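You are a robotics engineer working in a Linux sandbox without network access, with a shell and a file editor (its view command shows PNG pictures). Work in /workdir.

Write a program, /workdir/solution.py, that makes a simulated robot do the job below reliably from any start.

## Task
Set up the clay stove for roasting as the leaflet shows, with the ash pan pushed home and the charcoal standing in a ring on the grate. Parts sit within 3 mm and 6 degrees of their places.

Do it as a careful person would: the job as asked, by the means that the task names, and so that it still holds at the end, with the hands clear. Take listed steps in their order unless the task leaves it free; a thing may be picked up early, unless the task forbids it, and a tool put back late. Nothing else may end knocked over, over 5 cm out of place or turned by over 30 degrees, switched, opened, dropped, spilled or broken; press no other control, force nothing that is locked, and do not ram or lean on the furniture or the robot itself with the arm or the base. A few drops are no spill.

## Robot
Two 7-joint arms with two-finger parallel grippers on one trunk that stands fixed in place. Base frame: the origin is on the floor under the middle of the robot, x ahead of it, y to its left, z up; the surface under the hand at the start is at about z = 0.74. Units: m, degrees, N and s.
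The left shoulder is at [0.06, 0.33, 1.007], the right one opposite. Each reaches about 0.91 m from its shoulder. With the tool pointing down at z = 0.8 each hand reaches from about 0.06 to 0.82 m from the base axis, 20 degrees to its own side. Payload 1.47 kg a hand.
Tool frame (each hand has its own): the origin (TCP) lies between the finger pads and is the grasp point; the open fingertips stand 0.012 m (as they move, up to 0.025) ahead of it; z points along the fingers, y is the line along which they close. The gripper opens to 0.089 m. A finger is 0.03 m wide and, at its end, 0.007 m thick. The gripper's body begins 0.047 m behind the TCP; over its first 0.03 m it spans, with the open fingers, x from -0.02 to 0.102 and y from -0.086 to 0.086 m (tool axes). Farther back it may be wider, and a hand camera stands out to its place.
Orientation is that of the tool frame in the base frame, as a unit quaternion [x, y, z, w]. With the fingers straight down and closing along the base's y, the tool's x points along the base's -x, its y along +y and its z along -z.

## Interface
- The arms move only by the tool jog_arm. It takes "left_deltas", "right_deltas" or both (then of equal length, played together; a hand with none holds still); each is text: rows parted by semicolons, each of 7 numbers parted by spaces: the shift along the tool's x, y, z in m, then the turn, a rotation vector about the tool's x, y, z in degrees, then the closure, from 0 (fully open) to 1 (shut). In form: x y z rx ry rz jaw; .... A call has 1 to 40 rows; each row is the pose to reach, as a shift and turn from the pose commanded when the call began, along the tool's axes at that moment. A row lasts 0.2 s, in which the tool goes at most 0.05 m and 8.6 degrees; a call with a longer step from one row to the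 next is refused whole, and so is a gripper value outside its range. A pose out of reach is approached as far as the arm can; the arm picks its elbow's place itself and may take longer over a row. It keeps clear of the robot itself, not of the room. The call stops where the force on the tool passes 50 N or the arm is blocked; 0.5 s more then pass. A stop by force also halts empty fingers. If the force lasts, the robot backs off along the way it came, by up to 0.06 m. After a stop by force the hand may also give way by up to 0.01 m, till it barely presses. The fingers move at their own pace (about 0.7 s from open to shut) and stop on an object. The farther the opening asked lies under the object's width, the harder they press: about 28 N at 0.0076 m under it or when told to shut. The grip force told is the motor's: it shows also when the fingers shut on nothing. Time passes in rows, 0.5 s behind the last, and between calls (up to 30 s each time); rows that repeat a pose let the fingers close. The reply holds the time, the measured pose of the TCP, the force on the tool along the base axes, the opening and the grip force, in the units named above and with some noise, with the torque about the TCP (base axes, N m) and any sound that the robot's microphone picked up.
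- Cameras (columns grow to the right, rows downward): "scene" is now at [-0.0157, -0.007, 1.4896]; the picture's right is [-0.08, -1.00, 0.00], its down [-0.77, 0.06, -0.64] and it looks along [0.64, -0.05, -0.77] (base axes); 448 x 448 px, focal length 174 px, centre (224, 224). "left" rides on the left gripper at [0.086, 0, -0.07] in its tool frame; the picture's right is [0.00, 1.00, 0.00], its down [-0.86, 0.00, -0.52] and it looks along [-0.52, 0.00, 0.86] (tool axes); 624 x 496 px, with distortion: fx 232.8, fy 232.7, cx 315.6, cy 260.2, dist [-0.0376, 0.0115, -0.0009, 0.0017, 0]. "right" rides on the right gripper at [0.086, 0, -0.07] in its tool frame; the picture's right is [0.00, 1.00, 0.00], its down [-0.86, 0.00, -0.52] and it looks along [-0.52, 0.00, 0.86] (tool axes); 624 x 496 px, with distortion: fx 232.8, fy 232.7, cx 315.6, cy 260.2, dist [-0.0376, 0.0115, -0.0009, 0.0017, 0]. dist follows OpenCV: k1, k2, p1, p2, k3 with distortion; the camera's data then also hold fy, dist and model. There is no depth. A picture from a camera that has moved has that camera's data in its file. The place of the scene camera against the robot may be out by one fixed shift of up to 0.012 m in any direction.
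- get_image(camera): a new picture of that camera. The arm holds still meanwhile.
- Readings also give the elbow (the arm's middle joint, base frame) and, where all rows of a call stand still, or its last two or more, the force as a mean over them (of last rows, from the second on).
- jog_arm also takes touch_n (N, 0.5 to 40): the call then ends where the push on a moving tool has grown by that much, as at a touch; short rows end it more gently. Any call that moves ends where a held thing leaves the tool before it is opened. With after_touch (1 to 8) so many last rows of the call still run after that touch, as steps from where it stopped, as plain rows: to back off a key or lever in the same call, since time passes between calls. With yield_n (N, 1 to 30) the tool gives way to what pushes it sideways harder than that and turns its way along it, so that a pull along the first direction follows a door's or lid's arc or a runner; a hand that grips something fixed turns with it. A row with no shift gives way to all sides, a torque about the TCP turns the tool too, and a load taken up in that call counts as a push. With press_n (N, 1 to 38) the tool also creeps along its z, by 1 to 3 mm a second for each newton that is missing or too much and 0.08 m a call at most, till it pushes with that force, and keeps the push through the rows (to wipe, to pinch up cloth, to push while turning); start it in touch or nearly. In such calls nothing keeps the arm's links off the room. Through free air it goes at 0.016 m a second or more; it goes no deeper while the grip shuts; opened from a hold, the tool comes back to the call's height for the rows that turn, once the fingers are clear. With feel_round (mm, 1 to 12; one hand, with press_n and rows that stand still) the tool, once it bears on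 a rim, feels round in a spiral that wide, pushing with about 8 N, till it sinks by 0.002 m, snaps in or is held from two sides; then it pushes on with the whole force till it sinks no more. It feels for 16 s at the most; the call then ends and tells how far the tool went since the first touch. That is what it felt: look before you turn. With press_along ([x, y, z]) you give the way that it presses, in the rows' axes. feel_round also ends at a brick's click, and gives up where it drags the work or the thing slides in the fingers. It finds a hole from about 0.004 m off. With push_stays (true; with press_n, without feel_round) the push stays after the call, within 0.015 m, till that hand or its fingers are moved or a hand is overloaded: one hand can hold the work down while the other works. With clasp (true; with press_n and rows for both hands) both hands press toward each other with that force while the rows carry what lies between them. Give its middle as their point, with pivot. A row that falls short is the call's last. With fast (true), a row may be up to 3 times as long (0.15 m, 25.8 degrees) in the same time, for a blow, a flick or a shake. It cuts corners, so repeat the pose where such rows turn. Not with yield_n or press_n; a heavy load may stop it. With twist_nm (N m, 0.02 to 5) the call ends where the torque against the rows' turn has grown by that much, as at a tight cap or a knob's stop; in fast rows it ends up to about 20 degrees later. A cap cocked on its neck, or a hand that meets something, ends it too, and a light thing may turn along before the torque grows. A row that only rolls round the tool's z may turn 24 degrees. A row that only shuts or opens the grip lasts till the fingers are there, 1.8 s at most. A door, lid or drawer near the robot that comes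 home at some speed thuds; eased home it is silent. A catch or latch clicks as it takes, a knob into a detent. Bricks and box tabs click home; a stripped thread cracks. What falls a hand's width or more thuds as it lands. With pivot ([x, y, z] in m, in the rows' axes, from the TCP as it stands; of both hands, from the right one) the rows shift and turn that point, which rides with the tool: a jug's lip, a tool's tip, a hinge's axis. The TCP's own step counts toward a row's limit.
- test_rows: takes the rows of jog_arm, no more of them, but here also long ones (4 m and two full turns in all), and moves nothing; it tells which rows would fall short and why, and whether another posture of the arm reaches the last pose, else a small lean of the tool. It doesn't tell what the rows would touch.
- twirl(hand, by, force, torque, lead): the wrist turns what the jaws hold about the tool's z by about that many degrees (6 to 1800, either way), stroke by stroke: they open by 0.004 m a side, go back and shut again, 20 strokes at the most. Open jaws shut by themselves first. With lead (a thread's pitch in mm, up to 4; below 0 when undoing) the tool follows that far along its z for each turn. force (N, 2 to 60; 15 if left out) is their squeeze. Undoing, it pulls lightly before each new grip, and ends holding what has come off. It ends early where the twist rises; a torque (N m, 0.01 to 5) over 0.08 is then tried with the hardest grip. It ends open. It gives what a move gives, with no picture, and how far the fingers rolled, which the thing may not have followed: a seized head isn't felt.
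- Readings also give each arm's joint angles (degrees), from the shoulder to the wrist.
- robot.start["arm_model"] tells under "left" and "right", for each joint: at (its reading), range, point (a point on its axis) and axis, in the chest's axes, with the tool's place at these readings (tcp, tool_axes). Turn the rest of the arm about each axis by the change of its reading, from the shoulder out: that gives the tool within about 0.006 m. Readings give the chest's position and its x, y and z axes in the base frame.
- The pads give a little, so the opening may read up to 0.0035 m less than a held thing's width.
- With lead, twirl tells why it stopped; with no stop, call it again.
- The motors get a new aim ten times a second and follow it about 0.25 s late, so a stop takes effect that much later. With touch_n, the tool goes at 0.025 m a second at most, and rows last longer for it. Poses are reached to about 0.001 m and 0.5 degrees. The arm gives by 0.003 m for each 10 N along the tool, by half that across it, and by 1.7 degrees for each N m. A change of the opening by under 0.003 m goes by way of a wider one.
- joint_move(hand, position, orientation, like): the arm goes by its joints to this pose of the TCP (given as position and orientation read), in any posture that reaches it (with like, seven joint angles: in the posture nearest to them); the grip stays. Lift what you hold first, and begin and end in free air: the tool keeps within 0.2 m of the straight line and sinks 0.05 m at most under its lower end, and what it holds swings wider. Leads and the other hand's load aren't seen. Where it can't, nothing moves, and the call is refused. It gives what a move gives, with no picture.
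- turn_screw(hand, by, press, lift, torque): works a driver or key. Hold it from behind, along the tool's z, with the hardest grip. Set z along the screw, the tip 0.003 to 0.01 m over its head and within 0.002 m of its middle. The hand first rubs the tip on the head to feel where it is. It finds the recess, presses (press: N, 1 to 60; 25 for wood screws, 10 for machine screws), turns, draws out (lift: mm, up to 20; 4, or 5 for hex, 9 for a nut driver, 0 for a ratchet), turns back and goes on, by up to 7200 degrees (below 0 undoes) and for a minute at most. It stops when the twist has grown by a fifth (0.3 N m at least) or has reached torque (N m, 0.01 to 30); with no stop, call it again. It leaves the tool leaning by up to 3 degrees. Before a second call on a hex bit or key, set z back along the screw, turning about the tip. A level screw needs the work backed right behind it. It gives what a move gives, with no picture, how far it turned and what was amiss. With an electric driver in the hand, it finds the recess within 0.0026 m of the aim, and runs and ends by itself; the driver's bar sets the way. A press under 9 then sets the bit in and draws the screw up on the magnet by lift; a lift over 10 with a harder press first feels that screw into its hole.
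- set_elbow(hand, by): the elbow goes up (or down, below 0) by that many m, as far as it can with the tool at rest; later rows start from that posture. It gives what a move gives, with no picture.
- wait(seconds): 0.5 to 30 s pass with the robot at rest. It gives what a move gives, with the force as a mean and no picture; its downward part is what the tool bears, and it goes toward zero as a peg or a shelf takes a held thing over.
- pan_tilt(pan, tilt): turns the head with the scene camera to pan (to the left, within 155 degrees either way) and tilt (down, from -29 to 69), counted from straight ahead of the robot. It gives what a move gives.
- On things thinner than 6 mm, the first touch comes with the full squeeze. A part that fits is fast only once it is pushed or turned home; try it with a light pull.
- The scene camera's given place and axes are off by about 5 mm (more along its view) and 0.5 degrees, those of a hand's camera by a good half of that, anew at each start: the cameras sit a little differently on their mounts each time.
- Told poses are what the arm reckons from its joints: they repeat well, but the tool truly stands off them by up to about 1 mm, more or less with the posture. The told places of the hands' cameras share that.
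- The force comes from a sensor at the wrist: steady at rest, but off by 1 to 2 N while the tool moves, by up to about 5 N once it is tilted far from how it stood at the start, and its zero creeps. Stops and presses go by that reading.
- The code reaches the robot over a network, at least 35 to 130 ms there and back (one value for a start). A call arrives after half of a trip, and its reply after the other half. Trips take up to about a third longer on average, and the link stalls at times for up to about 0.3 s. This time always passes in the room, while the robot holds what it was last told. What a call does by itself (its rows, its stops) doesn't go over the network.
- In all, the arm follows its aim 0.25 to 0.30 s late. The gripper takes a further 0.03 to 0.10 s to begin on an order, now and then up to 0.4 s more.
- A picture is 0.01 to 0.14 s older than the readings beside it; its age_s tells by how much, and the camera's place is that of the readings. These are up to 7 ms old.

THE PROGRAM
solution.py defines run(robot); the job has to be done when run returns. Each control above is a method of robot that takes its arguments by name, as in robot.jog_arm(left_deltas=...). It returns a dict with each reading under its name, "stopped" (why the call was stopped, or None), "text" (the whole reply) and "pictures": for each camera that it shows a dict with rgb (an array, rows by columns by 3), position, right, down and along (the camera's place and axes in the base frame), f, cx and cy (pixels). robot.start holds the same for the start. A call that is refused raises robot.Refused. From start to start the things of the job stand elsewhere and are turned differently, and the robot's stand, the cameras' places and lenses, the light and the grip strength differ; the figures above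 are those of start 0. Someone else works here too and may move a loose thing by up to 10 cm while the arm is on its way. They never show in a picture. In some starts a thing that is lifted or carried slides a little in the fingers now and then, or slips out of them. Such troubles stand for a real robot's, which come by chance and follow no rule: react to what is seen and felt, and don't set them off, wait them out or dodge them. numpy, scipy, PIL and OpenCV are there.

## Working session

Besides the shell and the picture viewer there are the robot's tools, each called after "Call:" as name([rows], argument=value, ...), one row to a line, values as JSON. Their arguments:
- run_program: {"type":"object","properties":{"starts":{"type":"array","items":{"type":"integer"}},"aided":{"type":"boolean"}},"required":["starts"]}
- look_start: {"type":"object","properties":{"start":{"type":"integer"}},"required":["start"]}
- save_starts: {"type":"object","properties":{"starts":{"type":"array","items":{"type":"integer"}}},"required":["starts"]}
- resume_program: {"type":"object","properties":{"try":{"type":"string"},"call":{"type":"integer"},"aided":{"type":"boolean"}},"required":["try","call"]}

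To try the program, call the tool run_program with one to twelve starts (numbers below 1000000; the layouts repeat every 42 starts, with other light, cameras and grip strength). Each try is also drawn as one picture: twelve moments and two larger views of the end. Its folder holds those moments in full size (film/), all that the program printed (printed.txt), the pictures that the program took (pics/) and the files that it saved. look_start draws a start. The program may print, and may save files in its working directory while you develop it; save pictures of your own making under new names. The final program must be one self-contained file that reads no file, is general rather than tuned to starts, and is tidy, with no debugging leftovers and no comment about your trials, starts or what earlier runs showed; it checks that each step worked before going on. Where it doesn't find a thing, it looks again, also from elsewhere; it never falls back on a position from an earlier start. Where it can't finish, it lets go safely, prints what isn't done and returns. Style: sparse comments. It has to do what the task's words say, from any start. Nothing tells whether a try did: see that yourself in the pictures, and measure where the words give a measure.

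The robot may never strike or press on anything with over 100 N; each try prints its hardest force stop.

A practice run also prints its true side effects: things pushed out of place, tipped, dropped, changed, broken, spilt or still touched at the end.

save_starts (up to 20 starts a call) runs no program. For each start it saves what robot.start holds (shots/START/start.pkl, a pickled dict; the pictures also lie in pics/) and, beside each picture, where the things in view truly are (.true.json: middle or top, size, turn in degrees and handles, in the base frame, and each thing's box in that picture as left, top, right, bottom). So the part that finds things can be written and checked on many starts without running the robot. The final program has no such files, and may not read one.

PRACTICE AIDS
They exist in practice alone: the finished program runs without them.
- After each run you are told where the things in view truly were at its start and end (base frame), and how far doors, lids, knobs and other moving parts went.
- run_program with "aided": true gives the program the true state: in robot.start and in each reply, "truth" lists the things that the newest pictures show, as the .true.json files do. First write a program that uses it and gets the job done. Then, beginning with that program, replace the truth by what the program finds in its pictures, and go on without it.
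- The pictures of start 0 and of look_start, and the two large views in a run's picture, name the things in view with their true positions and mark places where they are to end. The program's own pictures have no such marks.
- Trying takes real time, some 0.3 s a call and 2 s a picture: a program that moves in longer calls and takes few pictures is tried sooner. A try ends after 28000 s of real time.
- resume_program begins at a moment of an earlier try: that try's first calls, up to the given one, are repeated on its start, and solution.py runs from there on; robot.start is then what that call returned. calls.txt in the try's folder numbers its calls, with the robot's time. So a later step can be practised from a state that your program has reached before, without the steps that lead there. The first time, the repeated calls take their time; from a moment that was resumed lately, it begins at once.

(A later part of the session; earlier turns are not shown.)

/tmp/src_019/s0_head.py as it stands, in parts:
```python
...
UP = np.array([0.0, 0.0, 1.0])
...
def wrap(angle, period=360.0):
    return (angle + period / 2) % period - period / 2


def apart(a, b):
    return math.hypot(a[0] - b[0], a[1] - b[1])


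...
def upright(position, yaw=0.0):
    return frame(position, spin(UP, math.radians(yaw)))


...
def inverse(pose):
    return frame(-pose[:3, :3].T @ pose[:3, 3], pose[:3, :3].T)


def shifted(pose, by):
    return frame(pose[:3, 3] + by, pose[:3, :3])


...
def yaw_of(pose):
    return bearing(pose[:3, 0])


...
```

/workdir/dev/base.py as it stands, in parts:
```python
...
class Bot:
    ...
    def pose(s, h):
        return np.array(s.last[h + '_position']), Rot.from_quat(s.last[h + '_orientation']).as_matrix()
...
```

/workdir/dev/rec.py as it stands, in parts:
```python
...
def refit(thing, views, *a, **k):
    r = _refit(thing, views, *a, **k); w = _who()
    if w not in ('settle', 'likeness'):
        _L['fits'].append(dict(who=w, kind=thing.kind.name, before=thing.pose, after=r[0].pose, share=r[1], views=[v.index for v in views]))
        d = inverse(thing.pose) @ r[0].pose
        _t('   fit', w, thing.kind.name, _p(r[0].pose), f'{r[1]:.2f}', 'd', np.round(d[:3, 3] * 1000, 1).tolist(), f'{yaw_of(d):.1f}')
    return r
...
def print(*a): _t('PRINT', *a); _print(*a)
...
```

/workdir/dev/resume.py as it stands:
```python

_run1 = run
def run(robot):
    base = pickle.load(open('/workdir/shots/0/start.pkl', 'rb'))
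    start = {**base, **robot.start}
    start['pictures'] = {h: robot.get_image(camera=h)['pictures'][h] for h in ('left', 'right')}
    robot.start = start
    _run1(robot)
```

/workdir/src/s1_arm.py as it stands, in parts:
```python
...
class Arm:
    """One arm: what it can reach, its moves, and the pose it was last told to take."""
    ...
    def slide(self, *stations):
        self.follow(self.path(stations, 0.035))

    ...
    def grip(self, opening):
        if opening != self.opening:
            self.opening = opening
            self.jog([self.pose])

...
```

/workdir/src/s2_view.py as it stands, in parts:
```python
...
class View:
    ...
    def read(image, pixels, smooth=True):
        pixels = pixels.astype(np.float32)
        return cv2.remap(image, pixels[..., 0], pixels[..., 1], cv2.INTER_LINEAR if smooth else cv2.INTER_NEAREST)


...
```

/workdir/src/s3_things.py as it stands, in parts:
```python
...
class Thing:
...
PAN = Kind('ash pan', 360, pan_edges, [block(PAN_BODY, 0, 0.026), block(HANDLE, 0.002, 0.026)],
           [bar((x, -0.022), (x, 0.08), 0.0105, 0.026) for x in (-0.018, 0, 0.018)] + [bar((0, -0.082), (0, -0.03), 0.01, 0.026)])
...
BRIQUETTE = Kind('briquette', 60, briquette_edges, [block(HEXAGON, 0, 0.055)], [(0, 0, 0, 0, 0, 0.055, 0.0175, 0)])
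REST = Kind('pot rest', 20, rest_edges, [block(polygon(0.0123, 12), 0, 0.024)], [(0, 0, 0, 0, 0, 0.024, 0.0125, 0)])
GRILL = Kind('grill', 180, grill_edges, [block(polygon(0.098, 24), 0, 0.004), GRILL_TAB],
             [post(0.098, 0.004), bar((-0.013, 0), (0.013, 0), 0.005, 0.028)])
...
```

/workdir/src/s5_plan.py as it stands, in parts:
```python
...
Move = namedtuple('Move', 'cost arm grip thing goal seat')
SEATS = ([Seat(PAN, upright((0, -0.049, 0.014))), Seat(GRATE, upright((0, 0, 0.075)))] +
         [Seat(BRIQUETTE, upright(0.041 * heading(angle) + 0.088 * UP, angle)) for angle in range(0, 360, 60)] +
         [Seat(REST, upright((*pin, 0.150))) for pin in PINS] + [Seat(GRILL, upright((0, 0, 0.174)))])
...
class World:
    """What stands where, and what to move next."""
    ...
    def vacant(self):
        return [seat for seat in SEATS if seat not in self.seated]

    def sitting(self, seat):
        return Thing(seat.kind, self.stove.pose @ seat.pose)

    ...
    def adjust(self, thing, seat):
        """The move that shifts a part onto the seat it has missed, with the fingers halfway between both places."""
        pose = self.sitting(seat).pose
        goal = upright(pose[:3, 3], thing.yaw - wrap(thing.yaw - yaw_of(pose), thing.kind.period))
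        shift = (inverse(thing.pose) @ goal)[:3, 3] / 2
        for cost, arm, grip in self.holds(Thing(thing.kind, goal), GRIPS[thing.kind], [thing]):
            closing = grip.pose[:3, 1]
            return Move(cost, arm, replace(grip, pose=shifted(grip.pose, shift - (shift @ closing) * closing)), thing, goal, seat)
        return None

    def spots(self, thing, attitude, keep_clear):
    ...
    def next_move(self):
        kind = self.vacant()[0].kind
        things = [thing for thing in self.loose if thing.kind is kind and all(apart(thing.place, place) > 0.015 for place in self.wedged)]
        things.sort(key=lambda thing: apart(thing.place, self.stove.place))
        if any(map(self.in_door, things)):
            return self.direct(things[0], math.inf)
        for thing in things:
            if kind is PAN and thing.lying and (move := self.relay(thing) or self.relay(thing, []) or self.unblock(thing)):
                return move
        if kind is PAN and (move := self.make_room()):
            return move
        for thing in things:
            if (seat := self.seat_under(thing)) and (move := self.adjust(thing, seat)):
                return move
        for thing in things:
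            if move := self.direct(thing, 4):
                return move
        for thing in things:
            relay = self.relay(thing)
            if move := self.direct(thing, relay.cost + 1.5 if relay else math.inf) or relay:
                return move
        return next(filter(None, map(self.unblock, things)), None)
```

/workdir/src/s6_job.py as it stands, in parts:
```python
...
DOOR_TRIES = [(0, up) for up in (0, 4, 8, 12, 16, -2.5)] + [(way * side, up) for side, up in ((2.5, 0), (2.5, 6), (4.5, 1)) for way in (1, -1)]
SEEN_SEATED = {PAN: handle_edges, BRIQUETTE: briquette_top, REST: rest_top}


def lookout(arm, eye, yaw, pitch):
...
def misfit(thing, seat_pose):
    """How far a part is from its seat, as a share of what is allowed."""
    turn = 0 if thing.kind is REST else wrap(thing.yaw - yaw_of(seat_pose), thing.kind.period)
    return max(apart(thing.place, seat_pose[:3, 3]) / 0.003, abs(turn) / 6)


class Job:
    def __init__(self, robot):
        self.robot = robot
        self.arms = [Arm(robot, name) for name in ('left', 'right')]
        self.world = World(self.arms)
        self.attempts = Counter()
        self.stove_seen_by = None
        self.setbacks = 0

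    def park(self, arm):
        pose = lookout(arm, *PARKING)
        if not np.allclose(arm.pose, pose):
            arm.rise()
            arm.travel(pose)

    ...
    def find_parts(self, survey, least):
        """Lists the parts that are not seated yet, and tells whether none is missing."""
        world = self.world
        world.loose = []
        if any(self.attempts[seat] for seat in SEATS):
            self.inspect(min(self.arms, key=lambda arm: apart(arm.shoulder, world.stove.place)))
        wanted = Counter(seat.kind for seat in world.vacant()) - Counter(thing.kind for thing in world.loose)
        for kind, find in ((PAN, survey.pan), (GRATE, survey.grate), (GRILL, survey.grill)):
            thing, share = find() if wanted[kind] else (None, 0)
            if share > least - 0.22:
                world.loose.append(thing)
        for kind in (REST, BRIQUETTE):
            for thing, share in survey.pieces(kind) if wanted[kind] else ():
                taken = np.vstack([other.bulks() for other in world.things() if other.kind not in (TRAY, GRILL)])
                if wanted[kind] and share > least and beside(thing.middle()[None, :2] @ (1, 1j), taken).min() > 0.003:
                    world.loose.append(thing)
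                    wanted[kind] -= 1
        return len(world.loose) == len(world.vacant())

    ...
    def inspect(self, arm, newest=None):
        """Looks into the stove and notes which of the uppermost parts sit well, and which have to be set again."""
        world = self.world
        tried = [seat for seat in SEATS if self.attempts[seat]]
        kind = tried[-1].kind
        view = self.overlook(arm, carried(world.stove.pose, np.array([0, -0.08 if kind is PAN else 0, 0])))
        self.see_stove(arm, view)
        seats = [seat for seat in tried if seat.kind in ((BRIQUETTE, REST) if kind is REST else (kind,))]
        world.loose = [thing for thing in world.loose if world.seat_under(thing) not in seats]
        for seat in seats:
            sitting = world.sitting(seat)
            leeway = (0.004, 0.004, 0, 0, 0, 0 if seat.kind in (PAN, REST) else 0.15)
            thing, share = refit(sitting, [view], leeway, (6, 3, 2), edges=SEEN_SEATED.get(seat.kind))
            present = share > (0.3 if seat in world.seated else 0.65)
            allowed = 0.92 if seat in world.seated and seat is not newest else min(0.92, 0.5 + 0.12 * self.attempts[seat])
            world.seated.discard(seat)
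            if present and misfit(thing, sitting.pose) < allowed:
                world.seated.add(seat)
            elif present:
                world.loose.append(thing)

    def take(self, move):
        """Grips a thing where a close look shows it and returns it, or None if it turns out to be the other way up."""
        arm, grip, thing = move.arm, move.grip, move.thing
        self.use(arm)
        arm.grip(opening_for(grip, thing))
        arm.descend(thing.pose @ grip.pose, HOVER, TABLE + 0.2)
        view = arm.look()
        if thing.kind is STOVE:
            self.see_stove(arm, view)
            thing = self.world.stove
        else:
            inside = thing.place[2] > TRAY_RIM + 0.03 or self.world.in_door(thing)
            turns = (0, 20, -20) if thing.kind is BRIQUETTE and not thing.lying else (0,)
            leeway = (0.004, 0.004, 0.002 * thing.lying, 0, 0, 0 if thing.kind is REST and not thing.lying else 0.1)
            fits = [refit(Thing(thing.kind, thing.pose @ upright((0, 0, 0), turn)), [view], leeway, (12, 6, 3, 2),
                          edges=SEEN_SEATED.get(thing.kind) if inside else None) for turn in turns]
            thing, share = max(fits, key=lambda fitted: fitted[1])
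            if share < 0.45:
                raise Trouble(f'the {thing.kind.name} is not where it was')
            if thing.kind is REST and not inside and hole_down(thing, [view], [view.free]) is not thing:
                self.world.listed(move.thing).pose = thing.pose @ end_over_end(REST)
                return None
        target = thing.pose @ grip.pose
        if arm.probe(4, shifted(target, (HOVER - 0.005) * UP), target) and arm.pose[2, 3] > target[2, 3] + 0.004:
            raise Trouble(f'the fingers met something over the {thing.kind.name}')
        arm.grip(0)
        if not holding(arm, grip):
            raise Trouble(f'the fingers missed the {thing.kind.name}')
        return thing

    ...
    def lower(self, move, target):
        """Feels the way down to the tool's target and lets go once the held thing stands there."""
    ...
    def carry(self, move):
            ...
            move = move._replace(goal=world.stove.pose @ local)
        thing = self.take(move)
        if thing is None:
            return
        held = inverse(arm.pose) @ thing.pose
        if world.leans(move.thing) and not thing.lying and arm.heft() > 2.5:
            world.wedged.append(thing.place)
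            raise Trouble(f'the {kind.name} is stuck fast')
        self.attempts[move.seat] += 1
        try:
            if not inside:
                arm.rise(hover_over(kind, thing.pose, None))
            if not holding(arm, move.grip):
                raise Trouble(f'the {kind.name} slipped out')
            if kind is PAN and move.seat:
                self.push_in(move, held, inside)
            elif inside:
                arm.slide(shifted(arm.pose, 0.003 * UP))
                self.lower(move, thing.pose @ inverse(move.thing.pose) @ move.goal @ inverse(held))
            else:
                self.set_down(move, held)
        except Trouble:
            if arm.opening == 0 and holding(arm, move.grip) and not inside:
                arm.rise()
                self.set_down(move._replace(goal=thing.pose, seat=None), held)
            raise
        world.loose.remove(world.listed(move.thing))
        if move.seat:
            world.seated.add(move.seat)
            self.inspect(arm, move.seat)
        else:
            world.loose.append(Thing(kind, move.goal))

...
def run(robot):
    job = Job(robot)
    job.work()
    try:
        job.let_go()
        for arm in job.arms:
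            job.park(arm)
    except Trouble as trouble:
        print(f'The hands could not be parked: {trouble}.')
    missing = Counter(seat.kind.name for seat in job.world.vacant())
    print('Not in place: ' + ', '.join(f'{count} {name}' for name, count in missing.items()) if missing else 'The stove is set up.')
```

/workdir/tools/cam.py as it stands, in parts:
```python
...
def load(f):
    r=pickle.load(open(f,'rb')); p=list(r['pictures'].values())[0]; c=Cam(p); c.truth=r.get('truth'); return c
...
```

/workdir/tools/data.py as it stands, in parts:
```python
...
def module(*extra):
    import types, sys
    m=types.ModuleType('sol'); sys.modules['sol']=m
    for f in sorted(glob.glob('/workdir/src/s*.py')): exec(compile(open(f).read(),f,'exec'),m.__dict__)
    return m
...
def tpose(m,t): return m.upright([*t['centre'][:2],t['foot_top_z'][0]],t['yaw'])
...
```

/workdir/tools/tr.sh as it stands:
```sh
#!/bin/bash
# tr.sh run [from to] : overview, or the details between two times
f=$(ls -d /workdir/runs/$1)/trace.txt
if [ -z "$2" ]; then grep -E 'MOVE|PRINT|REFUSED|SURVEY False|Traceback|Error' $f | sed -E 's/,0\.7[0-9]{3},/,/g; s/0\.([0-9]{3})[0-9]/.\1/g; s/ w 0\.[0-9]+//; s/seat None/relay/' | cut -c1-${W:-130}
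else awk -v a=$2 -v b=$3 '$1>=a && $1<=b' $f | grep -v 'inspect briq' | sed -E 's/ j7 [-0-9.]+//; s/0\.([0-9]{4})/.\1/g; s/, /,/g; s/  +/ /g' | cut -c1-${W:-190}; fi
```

```bash
cd /workdir; python - <<'E'
import re
p='src/s6_job.py'; s=open(p).read()
def rep(a,b,cnt=1):
    global s
    assert s.count(a)==cnt,(a,s.count(a)); s=s.replace(a,b)
rep('''SEEN_SEATED = {PAN: handle_edges, BRIQUETTE: briquette_top, REST: rest_top}
''','''SEEN_SEATED = {PAN: handle_edges, BRIQUETTE: briquette_top, REST: rest_top}
GOOD_ENOUGH = (0.62, 0.74, 0.86, 0.92, math.inf)
''')
rep('''class Job:
    def __init__(self, robot):
        self.robot = robot
        self.arms = [Arm(robot, name) for name in ('left', 'right')]
        self.world = World(self.arms)
        self.attempts = Counter()
''','''def best_fit(thing, turns, view, leeway, reaches, edges):
    """The best of the fits that begin at these turns."""
    fits = [refit(Thing(thing.kind, thing.pose @ upright((0, 0, 0), turn)), [view], leeway, reaches, edges=edges) for turn in turns]
    return max(fits, key=lambda fitted: fitted[1])


class Job:
    def __init__(self, robot):
        self.robot = robot
        self.arms = [Arm(robot, name) for name in ('left', 'right')]
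        self.world = World(self.arms)
        self.tried, self.misfits, self.rejections = set(), {}, Counter()
''')
rep('''        if any(self.attempts[seat] for seat in SEATS):
''','''        if self.tried:
''')
rep('''        tried = [seat for seat in SEATS if self.attempts[seat]]
''','''        tried = [seat for seat in SEATS if seat in self.tried]
''')
rep('''            thing, share = refit(sitting, [view], leeway, (6, 3, 2), edges=SEEN_SEATED.get(seat.kind))
            present = share > (0.3 if seat in world.seated else 0.65)
            allowed = 0.92 if seat in world.seated and seat is not newest else min(0.92, 0.5 + 0.12 * self.attempts[seat])
            world.seated.discard(seat)
            if present and misfit(thing, sitting.pose) < allowed:
                world.seated.add(seat)
            elif present:
                world.loose.append(thing)
''','''            turns = (0, 4, -4, 8, -8) if kind is GRILL else (0,)
            thing, share = best_fit(sitting, turns, view, leeway, (6, 3, 2), SEEN_SEATED.get(seat.kind))
            present = share > (0.3 if seat in world.seated else 0.65)
            passed = seat in world.seated and seat is not newest
            allowed = max(0.92 * passed, GOOD_ENOUGH[min(4, self.rejections[seat])])
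            self.misfits[seat] = misfit(thing, sitting.pose)
            world.seated.discard(seat)
            if present and self.misfits[seat] < allowed:
                world.seated.add(seat)
            elif present:
                world.loose.append(thing)
                self.rejections[seat] += 1
''')
rep('''            turns = (0, 20, -20) if thing.kind is BRIQUETTE and not thing.lying else (0,)
            leeway = (0.004, 0.004, 0.002 * thing.lying, 0, 0, 0 if thing.kind is REST and not thing.lying else 0.1)
            fits = [refit(Thing(thing.kind, thing.pose @ upright((0, 0, 0), turn)), [view], leeway, (12, 6, 3, 2),
                          edges=SEEN_SEATED.get(thing.kind) if inside else None) for turn in turns]
            thing, share = max(fits, key=lambda fitted: fitted[1])
''','''            turns = (0,) if thing.lying else {BRIQUETTE: (0, 20, -20), GRILL: (0, 4, -4)}.get(thing.kind, (0,))
            leeway = (0.004, 0.004, 0.002 * thing.lying, 0, 0, 0 if thing.kind is REST and not thing.lying else 0.1)
            thing, share = best_fit(thing, turns, view, leeway, (12, 6, 3, 2), SEEN_SEATED.get(thing.kind) if inside else None)
''')
rep('''        self.attempts[move.seat] += 1
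''','''        if move.seat:
            self.tried.add(move.seat)
''')
rep('''                arm.slide(shifted(arm.pose, 0.003 * UP))
                self.lower(move, thing.pose @ inverse(move.thing.pose) @ move.goal @ inverse(held))
''','''                held[1, 3] = 0  # the fingers have centred it
                arm.slide(shifted(arm.pose, 0.003 * UP))
                self.lower(move, thing.pose @ inverse(move.thing.pose) @ move.goal @ inverse(held))
''')
rep('''    missing = Counter(seat.kind.name for seat in job.world.vacant())
''','''    missing = Counter(seat.kind.name for seat in SEATS if seat not in job.world.seated or job.misfits.get(seat, 0) > 1)
''')
open(p,'w').write(s)
p='src/s5_plan.py'; s=open(p).read()
rep('''            closing = grip.pose[:3, 1]
            return Move(cost, arm, replace(grip, pose=shifted(grip.pose, shift - (shift @ closing) * closing)), thing, goal, seat)
''','''            closing = grip.pose[:3, 1]
            shift += closing * (np.clip(shift @ closing, -0.0018, 0.0018) - shift @ closing)
            return Move(cost, arm, replace(grip, pose=shifted(grip.pose, shift)), thing, goal, seat)
''')
rep('''if thing.kind is kind and all(apart(thing.place, place) > 0.015 for place in self.wedged)]''','''if thing.kind is kind and sum(apart(thing.place, place) < 0.015 for place in self.wedged) < 2]''')
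open(p,'w').write(s)
E
grep -n "attempts" src/*.py dev/rec.py dev/resume.py dev/inject.py tools/*.py; python tools/final.py 022; cat tools/mockall.sh
```

```text
022_start13 12 pan [-0.8 -0.5  0. ] grate 1.4 briq 1.9 rest 0.9 grill 1.0 yaw 1 tilt 0
022_start17 12 pan [-0.7 -0.7  0. ] grate 0.0 briq 1.8 rest 1.4 grill 1.4 yaw 0 tilt 0
022_start24 12 pan [-0.5 -1.2  0. ] grate 1.0 briq 1.3 rest 1.5 grill 1.4 yaw 1 tilt 0
022_start30 12 pan [-0.7 -0.6  0. ] grate 1.0 briq 1.8 rest 1.4 grill 0.0 yaw 1 tilt 0
022_start31 12 pan [ 1.4 -1.2  0. ] grate 0.0 briq 2.2 rest 1.2 grill 2.0 yaw 1 tilt 0
022_start33 12 pan [-0.1 -1.   0. ] grate 1.0 briq 1.7 rest 1.0 grill 0.0 yaw 0 tilt 0
022_start35 12 pan [-0.7 -1.   0. ] grate 0.0 briq 1.6 rest 1.1 grill 1.0 yaw 1 tilt 0
022_start36 12 pan [ 3.2 -0.5  0. ] grate 0.0 briq 1.9 rest 1.5 grill 1.0 yaw 1 tilt 0
022_start38 12 pan [0. 0. 0.] grate 0.0 briq 1.9 rest 1.4 grill 0.0 yaw 1 tilt 0
022_start39 12 pan [ 0.1 -0.3  0. ] grate 0.0 briq 1.3 rest 0.9 grill 0.0 yaw 1 tilt 0
022_start52 12 pan [-1.  -0.5  0. ] grate 1.0 briq 1.7 rest 1.3 grill 1.0 yaw 1 tilt 0
022_start59 12 pan [-0.2 -0.4  0. ] grate 0.0 briq 1.8 rest 1.3 grill 1.0 yaw 1 tilt 0
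export OMP_NUM_THREADS=1
python /workdir/tools/mock.py $(seq 0 2 41) > /tmp/o0 2>&1 & python /workdir/tools/mock.py $(seq 1 2 41) > /tmp/o1 2>&1; wait; sort -n /tmp/o0 /tmp/o1
```

```bash
cd /workdir; python tools/final.py 023 024 025; grep -h "inspect ash" runs/022*/trace.txt runs/025*/trace.txt | cut -c1-110; bash tools/tr.sh 022_start36 | head -20
```

```text
025_start2 12 pan [0. 0. 0.] grate 1.0 briq 2.3 rest 1.8 grill 1.0 yaw 5 tilt 0
025_start24 12 pan [ 0.3 -0.2  0. ] grate 1.4 briq 1.2 rest 0.7 grill 1.0 yaw 6 tilt 0
025_start27 8 pan [ 0.7 -0.7  0. ] grate 1.4 briq 3.2 rest -1.0 grill -1.0 yaw 1 tilt 0
025_start32 10 pan [-1.4 -0.   0. ] grate 1.4 briq 1.4 rest 1.7 grill -1.0 yaw 4 tilt 0
025_start41 12 pan [-1.2 -1.1  0. ] grate 1.0 briq 2.2 rest 1.3 grill 1.0 yaw 2 tilt 0
025_start8 12 pan [-1.6 -0.7  0. ] grate 1.0 briq 2.7 rest 0.7 grill 2.0 yaw 1 tilt 0
 184.9    fit inspect ash pan (0.5268,0.0094,0.7540,-165.7) 0.79 d [-1.2, -0.8, 0.0] 0.0
 192.3    fit inspect ash pan (0.5171,-0.1368,0.7540,31.0) 0.80 d [-1.0, 0.3, 0.0] 0.0
 735.7    fit inspect ash pan (0.4053,-0.0826,0.7540,-2.2) 0.76 d [0.1, -0.0, 0.0] -0.0
 219.2    fit inspect ash pan (0.5379,-0.0463,0.7540,-18.4) 0.83 d [-0.6, 0.2, 0.0] 0.0
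 206.6    fit inspect ash pan (0.5360,-0.0961,0.7540,11.2) 0.73 d [0.2, -0.4, 0.0] -0.0
 138.2    fit inspect ash pan (0.5562,0.0601,0.7540,-1.6) 0.67 d [-1.1, 0.5, 0.0] -0.0
 229.3    fit inspect ash pan (0.4933,0.0122,0.7540,2.3) 0.76 d [-0.6, -0.3, 0.0] 0.0
 130.1    fit inspect ash pan (0.6395,-0.1846,0.7540,-12.5) 0.96 d [1.5, -0.6, 0.0] 0.0
 277.4    fit inspect ash pan (0.6178,-0.1576,0.7540,0.2) 0.64 d [0.7, -0.4, 0.0] 0.0
 235.3    fit inspect ash pan (0.5647,0.0179,0.7540,173.9) 0.79 d [-0.3, -0.3, 0.0] 0.0
 182.1    fit inspect ash pan (0.4938,0.0019,0.7540,-7.2) 0.79 d [0.3, 0.1, 0.0] 0.0
 245.2    fit inspect ash pan (0.5254,-0.1335,0.7540,32.3) 0.60 d [1.2, -0.4, 0.0] 0.0
 357.3    fit inspect ash pan (0.5175,-0.0884,0.7540,-0.3) 0.88 d [2.3, -0.4, 0.0] 0.0
 384.7    fit inspect ash pan (0.5164,-0.0886,0.7540,-0.1) 1.00 d [0.8, -1.1, 0.0] 0.0
 314.5    fit inspect ash pan (0.4053,-0.0819,0.7540,-5.1) 0.80 d [1.1, -0.0, 0.0] -0.0
 389.3    fit inspect ash pan (0.5695,-0.0415,0.7540,-15.8) 0.54 d [0.7, -0.3, 0.0] -0.0
 367.7    fit inspect ash pan (0.5622,-0.0665,0.7540,-86.8) 0.75 d [-1.1, 0.1, 0.0] 0.0
 436.1    fit inspect ash pan (0.4388,-0.0060,0.7540,6.0) 0.80 d [-1.3, 0.1, 0.0] -0.0
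 282.8    fit inspect ash pan (0.5042,0.0198,0.7540,-58.1) 0.76 d [-0.7, -0.1, 0.0] -0.0
  28.6 MOVE ash pan  right (.690,.141,-89.9) -> (.638,-.183,-12.5) seat 0 pitch 28 cost 0.8 1.2s
  62.6    REFUSED joint_move it found no way there; nothing moved
 130.1 MOVE grate  left (.709,.269,29.9) -> (.648,-.135,.815,47.5) seat 1 pitch 15 cost 1.8 0.2s
 170.9 MOVE briquette  right (.524,.051,34.6) -> (.608,-.126,.828,-132.3) seat 5 pitch 0 cost 0.7 0.2s
 210.2 MOVE briquette  right (.395,.107,-13.2) -> (.661,-.174,.828,-12.5) seat 7 pitch 0 cost 1.3 0.1s
 244.1 MOVE briquette  right (.578,.230,39.7) -> (.676,-.105,.828,47.3) seat 3 pitch 30 cost 2.5 0.1s
 260.9 PRINT Looking again, as a thing slipped out of the right hand.
 292.8 MOVE briquette  right (.564,.219,-16.8) -> (.676,-.105,.828,-12.6) seat 3 pitch 15 cost 2.1 0.1s
 328.8 MOVE briquette  right (.286,.131,25.7) -> (.621,-.165,.828,-12.6) seat 6 pitch 0 cost 2.8 0.1s
 361.8 MOVE briquette  left (.483,.200,15.4) -> (.380,.205,0.0) relay pitch 0 cost 2.8 0.4s
 398.6 MOVE briquette  right (.380,.205,0.0) -> (.636,-.096,.828,47.5) seat 4 pitch 0 cost 2.5 0.1s
 421.2 PRINT Looking again, as a thing slipped out of the right hand.
 455.0 MOVE briquette LYING left (.385,.215,59.8) -> (.380,.205,120.0) relay pitch 55 cost 3.6 0.2s
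 504.1 MOVE briquette  right (.380,.205,120.0) -> (.636,-.096,.828,167.4) seat 4 pitch 0 cost 2.5 0.1s
 541.1 MOVE briquette  left (.715,.430,9.8) -> (.380,.205,0.0) relay pitch 0 cost 3.9 0.3s
 578.5 MOVE briquette  right (.380,.205,0.0) -> (.689,-.144,.828,47.3) seat 2 pitch 0 cost 2.8 0.1s
 615.3 MOVE pot rest  right (.409,-.331,-3.9) -> (.566,-.161,.890,147.4) seat 9 pitch 0 cost 0.1 0.3s
 628.4 PRINT Looking again, as the pot rest is not where it was.
 663.0 MOVE pot rest  right (.343,-.325,-0.5) -> (.565,-.162,.890,67.4) seat 9 pitch 15 cost 0.4 0.2s
 699.3 MOVE pot rest  right (.337,-.391,-1.4) -> (.668,-.050,.890,-172.5) seat 8 pitch 15 cost 0.5 0.1s
```

```bash
cd /workdir; time bash tools/mockall.sh | cut -c1-150 | tail -45
```

```text
0 0cm 0d 1s ~br15 Pl28 Gl15 Bl30 Br Br15 Bl ~bl Br ~bl Br Rr Rr Rr15 Lr
1 19cm -10d 2s ~bl ~br Sr Pl28 Gl Bl Br Bl Bl Bl Bl Rr Rr Rr15 Lr
2 14cm 0d 3s ~rl Sl ~pl30 Pr28 Gl Bl Bl Bl Bl Bl Bl Rl Rr15 Rr15 Lr
3 12cm -67d 4s ~br ~br Sl ~pl15 Pr28 Gl Bl Br Bl Br Bl Bl Rr Rr Rr Lr
4 0cm 0d 1s ~rr Pl28 Gl15 Br Br Br ~bl42 Br ~bl Br ~bl Br Rr Rr15 ~rr Rr15 Lr
5 0cm 0d 1s ~bl15 ~pl Pl28 Gl15 Bl15 Bl Bl Bl Bl Bl Rl Rl15 Rl15 Ll
6 11cm 0d 2s ~rr15 Sl ~pl30 Pr28 Gl Bl15 Bl Bl Br Bl ~bl15 Bl Rr Rr Rr Lr
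7 7cm 10d 2s ~br Sl Pr38 Gl Bl Br Bl Br Bl Bl Rr15 Rr Rr15 Lr
8 0cm 0d 2s ~pl28 Pl28 Gl15 Bl Bl15 Bl Bl Bl Bl Rr15 Rr Rr15 Lr
9 15cm 58d 2s ~bl ~br Sl ~pl Pl28 Gl Bl Br Bl Bl Bl ~bl15 Bl Rr15 Rr Rr15 Lr
10 0cm 0d 2s ~rl15 ~pl Pr28 Gl Bl Bl15 Bl Bl Bl Bl Rl Rr Rr15 Lr
11 5cm -10d 2s Sl ~pl Pr28 Gl15 Bl15 Bl Bl Bl Bl Bl Rr Rr30 Rr30 Lr15
12 0cm 0d 2s ~br ~pl Pl28 Gl15 Br Br Br Br ~bl Br ~bl Br Rr Rr Rr15 Lr
13 4cm 10d 2s ~bl Sl ~pl30 Pl28 Gl Bl15 Bl Bl Bl ~bl30 Bl ~bl30 Br Rr Rr Rr Lr
14 0cm 0d 1s ~pl Pl28 Gl Bl Bl Bl15 Bl Bl ~br30 Br Rr15 Rr Rr15 Lr
15 10cm -77d 3s ~bl ~bl Sl Pr28 Gl Bl15 Bl Bl Bl Bl ~bl15 Bl Rl Rl Rl15 Ll30
16 7cm 10d 2s ~bl ~rl Sl ~pl Pl28 Gl Bl Bl Bl Bl Bl ~bl15 Bl Rl Rl Rl15 Lr15
17 0cm -48d 2s Sl Pr28 Gl Bl Bl Bl Bl Bl ~bl30 Br Rr Rr Rr Lr
18 5cm 67d 5s ~rr Sr ~pl Pl28 Gl Bl Br Bl Bl ~br15 Bl ~br30 Br Rr Rr Rr15 Lr
19 12cm 0d 1s ~bl15 ~rr Sr ~pl Pr28 Gl15 Bl15 Bl Bl Bl Bl Bl Rr Rr Rr Lr
20 9cm -67d 2s Sl ~pl Pr28 Gl Bl15 Bl Bl Bl Bl ~bl15 Bl Rr15 Rr15 Rr15 Lr15
21 5cm 10d 3s ~bl Sl ~pl Pl28 Gl Bl30 Bl Bl Bl Bl Bl Rr Rr15 Rr15 Lr15
22 7cm 10d 1s ~bl15 Sl ~pl15 Pl28 Gl Bl15 Bl Bl Bl Bl Bl Rl Rr15 Rl15 Lr15
23 0cm 0d 2s ~pl Pr28 Gl Bl15 Bl Bl Bl Bl Bl Rr Rl Rl15 Lr15
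24 0cm 19d 1s Sl ~pl42 Pr28 Gl15 Bl Br15 Bl Bl Bl Bl Rr Rr Rr15 Lr
25 2cm -77d 3s Sl Pl28 Gl Bl15 Bl Bl Bl Bl ~bl15 Br Rr15 Rr15 Rr15 Lr
26 0cm 77d 3s Sr ~pl42 Pr28 Gl Br Bl Bl Bl Bl ~br30 Br Rr Rr Rr Lr
27 6cm 67d 3s ~rl Sl ~pl Pr28 Gl Bl Bl Bl15 Bl Bl ~br30 Br Rr Rr Rr15 Lr
28 4cm 10d 2s Sl ~pl15 Pl28 Gl15 Bl15 Bl Bl Bl Bl Bl Rr Rr15 Rl15 Lr15
29 4cm 0d 1s Sl ~pl Pl28 Gl Bl15 Br Bl30 Bl Bl Bl Rr15 Rr15 Rr30 Lr15
30 8cm 67d 2s ~rr Sl ~pl Pr28 Gl Bl15 Bl Bl30 Bl Bl Bl Rr Rr Rr15 Lr
31 12cm 10d 1s ~br Sr Pr28 Gl Br Bl Bl Br Bl ~bl Bl Rr Rr Rr Lr
32 9cm 96d 2s Sr ~pl Pr28 Gl Br15 Bl15 Bl Bl Bl ~bl52 Br Rl Rr Rr Lr
33 0cm 0d 2s ~pl15 Pr28 Gl Bl15 Bl Bl Bl ~bl15 Bl ~bl15 Bl Rl Rr15 Rr15 Lr15
34 20cm 10d 1s ~br Sr ~pl15 Pl28 Gl Bl Bl Br Br Br Bl Rr Rr Rr30 Lr
35 0cm 0d 2s ~rr15 ~pl15 Pr28 Gl Bl Bl Bl Bl Bl ~bl15 Bl Rr Rr Rr15 Lr
36 0cm 0d 1s Pr28 Gl15 Br Br Br30 Br Br ~bl Br Rr Rr15 Rr15 Lr
37 14cm 77d 2s ~bl ~br Sr ~pl15 Pr28 Gl15 Bl Br Bl Bl Bl Bl Rr Rr Rr15 Lr
38 15cm -77d 2s ~br Sr15 Sl Pr28 Gl15 Br Br Br Bl Br ~bl Br Rr Rr Rr15 Lr
39 9cm 29d 2s ~pl Sl Pl28 Gl Bl15 Bl Bl Bl Bl Bl Rl Rl Rr30 Lr30
40 9cm -77d 1s ~bl15 Sl Pl38 Gl Bl Br Bl Bl Bl ~br30 Br Rr15 Rr Rr15 Lr
41 21cm -77d 6s ~br30 ~bl Sl ~pl30 Pl28 Gl Bl Bl Bl Br Bl Bl Rl Rr15 Rr15 Lr
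real	2m34.635s
user	4m53.954s
sys	0m1.589s
```

```bash
cd /workdir; bash tools/tr.sh 022_start36 60 131 | cut -c1-150; cat > /tmp/a.py <<'E'
import sys; sys.path.insert(0,'/workdir/tools')
from data import *
m=module()
for path in sorted(glob.glob('/workdir/runs/02[0-5]*/log.pkl')):
    L=pickle.load(open(path,'rb'))
    for f in L['fits']:
        if f['who']=='inspect' and f['kind']=='ash pan':
            e=L['views'][f['views'][0]]
            T=[t for t in e['truth'] if t['name']=='ash pan']; S=[t for t in e['truth'] if t['name']=='clay stove']
            if not T or 'foot_top_z' not in T[0]: continue
            P=m.inverse(tpose(m,S[0]))@tpose(m,T[0]); d=(m.inverse(f['before'])@f['after'])[:3,3]*1000
            print(path.split('/')[-2],f['views'],'true',((P[:2,3]-(0,-.049))*1000).round(1),'yaw',T[0]['yaw']-S[0]['yaw'],'est',d[:2].round(1),'%.2f'%f['share'],'stove yaw err %.1f'%m.wrap(m.yaw_of(f['before'])-S[0]['yaw']))
E
python /tmp/a.py
```

```text
 62.6 #27 slide r [.6063,.1416,1.0235] w .0181 F [0.4,0.4,-1.4] M [-0.05,0.13,-0.07] 
 62.6 REFUSED joint_move it found no way there; nothing moved
 71.4 #29 slide r [.5886,-.3833,1.0245] w .0181 F [-0.3,0.4,-1.4] M [-0.12,-0.1,0.0] 
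 72.6 #30 slide r [.5885,-.4101,1.0252] w .0181 F [-0.5,0.2,-1.2] M [-0.1,-0.08,-0.03] 
 74.8 #31 travel r [.5882,-.4097,1.0253] w .0181 F [-0.2,0.2,-1.4] M [-0.06,-0.06,-0.02] 
 82.9 #32 probe r [.5882,-.4094,.8414] w .0181 F [-0.2,0.2,-1.3] M [-0.07,-0.05,-0.02] 
 82.9 view 12 r push_in
 82.9 fit in_hand [2.2,-0.0,-2.3] [-0.0,0.0,0.0] [0.76,0.59,0.9,0.23,0.21,0.26,0.17]
 85.8 #34 probe r [.5884,-.4077,0.798] w .0181 F [-0.6,0.0,-0.9] M [-0.09,-0.08,-0.03] TOUCH
 87.0 #35 probe r [.5888,-.4076,.7968] w .0181 F [-0.3,-0.1,-1.2] M [-0.07,-0.04,-0.01] TOUCH
 87.9 #36 slide r [.5876,-.4156,.7976] w .0181 F [-0.2,-0.1,-1.2] M [-0.05,-0.05,-0.01] 
 90.5 #37 probe r [0.595,-.3821,.7944] w .0181 F [-0.5,-0.5,-0.4] M [-0.07,-0.1,-0.01] TOUCH
 91.4 #38 slide r [.5924,-.3903,.7947] w .0181 F [-0.7,0.1,0.5] M [0.05,-0.11,0.0] 
 93.1 #39 probe r [.5953,-.3816,.7991] w .0181 F [-0.4,-0.6,-0.7] M [-0.06,-0.06,-0.03] TOUCH
 94.1 #40 slide r [.5929,-.3894,.7986] w .0181 F [-0.4,0.1,-1.2] M [-0.09,-0.07,-0.03] 
 95.3 #41 probe r [.5941,-.3901,.7945] w .0181 F [-0.6,0.4,-0.8] M [-0.04,-0.13,-0.05] TOUCH
 96.2 #42 slide r [.5931,-.3978,.7951] w .0181 F [-0.5,-0.2,0.3] M [0.05,-0.12,0.01] 
 97.5 #43 probe r [.5911,-.3983,.7932] w .0181 F [-0.8,0.2,0.3] M [0.07,-0.21,-0.08] TOUCH
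 98.4 #44 slide r [.5887,-.4057,.7935] w .0181 F [-0.1,0.4,0.5] M [0.08,-0.09,-0.04] 
 99.6 #45 probe r [0.589,-.4056,.7912] w .0181 F [-0.4,0.2,-1.1] M [-0.08,-0.07,-0.04] TOUCH
 100.5 #46 slide r [.5874,-.4144,.7913] w .0181 F [-0.2,0.3,-0.9] M [-0.12,-0.03,-0.02] 
 103.2 #47 probe r [.5932,-0.389,.8029] w .0181 F [-0.4,-0.9,-1.2] M [-0.09,-0.05,-0.04] TOUCH
 104.1 #48 slide r [.5908,-.3963,.8026] w .0181 F [-0.4,0.1,-1.0] M [-0.09,-0.06,-0.02] 
 105.7 #49 probe r [.5932,-.3893,.8069] w .0181 F [-0.7,-0.7,-1.0] M [-0.07,-0.09,-0.02] TOUCH
 106.6 #50 slide r [.5906,-.3968,.8066] w .0181 F [-0.5,0.1,-1.2] M [-0.08,-0.08,-0.03] 
 109.0 #51 probe r [.5988,-.3822,.7923] w .0181 F [-0.3,-0.7,-0.8] M [-0.03,-0.04,-0.04] TOUCH
 110.1 #52 slide r [.5975,-.3904,.7918] w .0181 F [-0.3,0.0,-1.1] M [-0.07,-0.06,-0.02] 
 112.3 #53 probe r [.5955,-.3591,.7931] w .0181 F [-0.1,-0.3,-1.0] M [-0.03,-0.07,-0.06] 
 113.2 #54 slide r [0.595,-.3625,0.79] w .0181 F [-0.5,-0.6,1.5] M [0.34,-0.07,0.02] 
 114.1 #55 slide r [.5948,-.3621,.7915] w .0181 F [-0.3,0.4,-0.7] M [0.03,-0.09,-0.05] 
 119.3 #56 probe r [.6217,-.2665,.7951] w .0181 F [-0.5,-0.9,-0.7] M [-0.06,-0.05,0.02] TOUCH
 120.3 #57 slide r [.6212,-.2693,.7926] w .0181 F [-1.0,0.3,1.3] M [0.02,-0.05,-0.01] 
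 121.2 #58 slide r [.6212,-.2693,.7926] w .0181 F [-0.6,0.9,1.3] M [0.07,-0.06,0.0] 
 122.4 #59 probe r [.6218,-.2667,.7927] w .0181 F [-0.5,-0.5,0.3] M [-0.02,-0.08,-0.01] TOUCH
 123.5 #60 grip r [.6218,-.2665,.7916] w .0253 F [-0.2,-0.1,0.2] M [0.01,-0.07,0.0] 
 124.3 #61 slide r [.6178,-.2805,.8176] w .0253 F [-0.3,0.1,-0.2] M [0.03,-0.08,-0.03] 
 126.6 #62 slide r [.6151,-.2869,1.0292] w .0253 F [-0.3,0.2,-0.2] M [-0.01,-0.08,-0.03] 
 128.2 #63 grip r [.6154,-.2868,1.0292] w .0887 F [-0.3,0.2,0.0] M [-0.02,-0.08,-0.02] 
 130.1 #64 travel r [.6194,-.1671,1.0252] w .0887 F [-0.3,0.6,0.7] M [-0.05,0.0,0.01] 
 130.1 view 13 r inspect
 130.1 fit see_stove stove (.6488,-.1359,.7400,-12.5) 0.99 d [-0.0,-0.2,0.0] -0.1
 130.1 fit inspect ash pan (.6395,-.1846,.7540,-12.5) 0.96 d [1.5,-0.6,0.0] 0.0
 130.1 MOVE grate left (.7096,.2690,.7450,29.9) -> (.6488,-.1359,.8150,47.5) seat 1 pitch 15 w 0.018 cost 1.8 0.2s
020_start10 [32] true [ 0.1 -1.4] yaw 0.0 est [ 1.  -1.1] 0.79 stove yaw err -0.3
021_start17 [24] true [387.2  85.9] yaw -133.0 est [0. 0.] 0.00 stove yaw err -0.1
021_start17 [43] true [387.9  85.2] yaw -133.0 est [0. 0.] 0.00 stove yaw err -0.1
021_start17 [62] true [388.6  84.5] yaw -133.0 est [0. 0.] 0.00 stove yaw err 0.0
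021_start17 [89] true [390.   84.6] yaw -132.0 est [ 0. -0.] 0.00 stove yaw err -0.0
021_start17 [116] true [390.1  83.1] yaw -132.0 est [0. 0.] 0.00 stove yaw err -0.0
021_start17 [128] true [219.7 -43.8] yaw -163.0 est [-0.  0.] 0.00 stove yaw err 0.0
021_start17 [147] true [219.1 -45.9] yaw -163.0 est [0. 0.] 0.00 stove yaw err -0.1
021_start17 [166] true [219.2 -47.4] yaw -163.0 est [ 0. -0.] 0.00 stove yaw err 0.0
021_start17 [193] true [219.9 -48. ] yaw -163.0 est [0. 0.] 0.00 stove yaw err -0.1
021_start17 [220] true [220.6 -48.7] yaw -163.0 est [-0.  0.] 0.00 stove yaw err -0.1
021_start19 [18] true [ 0.  -2.8] yaw 0.0 est [-1.2 -2.4] 0.75 stove yaw err 0.2
021_start19 [20] true [ 1.3 -1. ] yaw 0.0 est [ 0.5 -0.3] 0.75 stove yaw err 0.3
021_start20 [28] true [ 0.4 -0.8] yaw 0.0 est [ 0.  -0.5] 0.75 stove yaw err 0.3
021_start21 [19] true [ 0.2 -3.6] yaw 0.0 est [-0.3 -3.4] 0.78 stove yaw err 0.1
021_start21 [21] true [ 0.3 -0.4] yaw 1.0 est [ 1.3 -0.7] 0.75 stove yaw err 0.1
021_start22 [17] true [1.6 0. ] yaw 0.0 est [1.  0.3] 0.79 stove yaw err 0.1
021_start23 [25] true [-0.4 -1.1] yaw 0.0 est [ 1.2 -2.4] 0.54 stove yaw err -0.3
021_start23 [27] true [ 0.6 -1. ] yaw 0.0 est [ 1.8 -0.4] 0.52 stove yaw err -0.2
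021_start25 [15] true [0.5 0.2] yaw 0.0 est [ 0.8 -0. ] 0.75 stove yaw err -0.3
021_start27 [26] true [-0.1 -2.9] yaw 0.0 est [-1.  -2.5] 0.46 stove yaw err 0.7
021_start27 [28] true [ 1.1 -0.3] yaw 0.0 est [-0.   0.1] 0.54 stove yaw err 0.6
021_start28 [16] true [ 0.8 -0.2] yaw 1.0 est [1.1 0.2] 0.79 stove yaw err 0.3
021_start29 [15] true [-0.2 -0.6] yaw 0.0 est [-0.2 -1.5] 0.96 stove yaw err 0.4
021_start60 [26] true [ 0.2 -0.6] yaw 0.0 est [ 0.7 -0.1] 0.75 stove yaw err -0.5
021_start7 [17] true [-0.4 -0. ] yaw 0.0 est [-0.6  0.1] 0.54 stove yaw err -0.6
022_start13 [17] true [-0.9 -0.2] yaw 0.0 est [-1.2 -0.8] 0.79 stove yaw err 0.3
022_start17 [22] true [-0.7 -0.7] yaw 0.0 est [-1.   0.3] 0.80 stove yaw err 0.0
022_start24 [110] true [-0.3 -1. ] yaw 0.0 est [ 0.1 -0. ] 0.76 stove yaw err -0.2
022_start30 [18] true [-0.7 -0.6] yaw 0.0 est [-0.6  0.2] 0.83 stove yaw err -0.4
022_start31 [25] true [ 1.4 -1.2] yaw 0.0 est [ 0.2 -0.4] 0.73 stove yaw err 0.2
022_start33 [15] true [-1.3 -0.1] yaw 1.0 est [-1.1  0.5] 0.67 stove yaw err 0.4
022_start35 [25] true [-0.7 -1. ] yaw 0.0 est [-0.6 -0.3] 0.76 stove yaw err 0.3
022_start36 [13] true [ 3.2 -0.5] yaw 0.0 est [ 1.5 -0.6] 0.96 stove yaw err 0.5
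022_start38 [34] true [0. 0.] yaw 0.0 est [ 0.7 -0.4] 0.64 stove yaw err 0.2
022_start39 [18] true [ 0.1 -0.3] yaw 0.0 est [-0.3 -0.3] 0.79 stove yaw err -0.1
022_start52 [16] true [-1.  -0.5] yaw 0.0 est [0.3 0.1] 0.79 stove yaw err -0.2
022_start59 [31] true [-0.2 -0.4] yaw 0.0 est [ 1.2 -0.4] 0.60 stove yaw err 0.3
025_start24 [28] true [ 0.3 -0.2] yaw 0.0 est [ 1.1 -0. ] 0.80 stove yaw err -0.1
025_start27 [36] true [ 0.7 -0.7] yaw 0.0 est [ 0.7 -0.3] 0.54 stove yaw err 0.2
025_start32 [36] true [-1.4 -0. ] yaw 0.0 est [-1.1  0.1] 0.75 stove yaw err -0.8
025_start41 [53] true [-1.2 -1.1] yaw 0.0 est [-1.3  0.1] 0.80 stove yaw err 0.0
025_start8 [25] true [-1.6 -0.7] yaw 0.0 est [-0.7 -0.1] 0.76 stove yaw err -0.1
```

```bash
cd /workdir; cat src/s*.py dev/rec.py dev/inject.py > solution.py; python -c "import ast;ast.parse(open('solution.py').read())"
```

```text
(no output)
```

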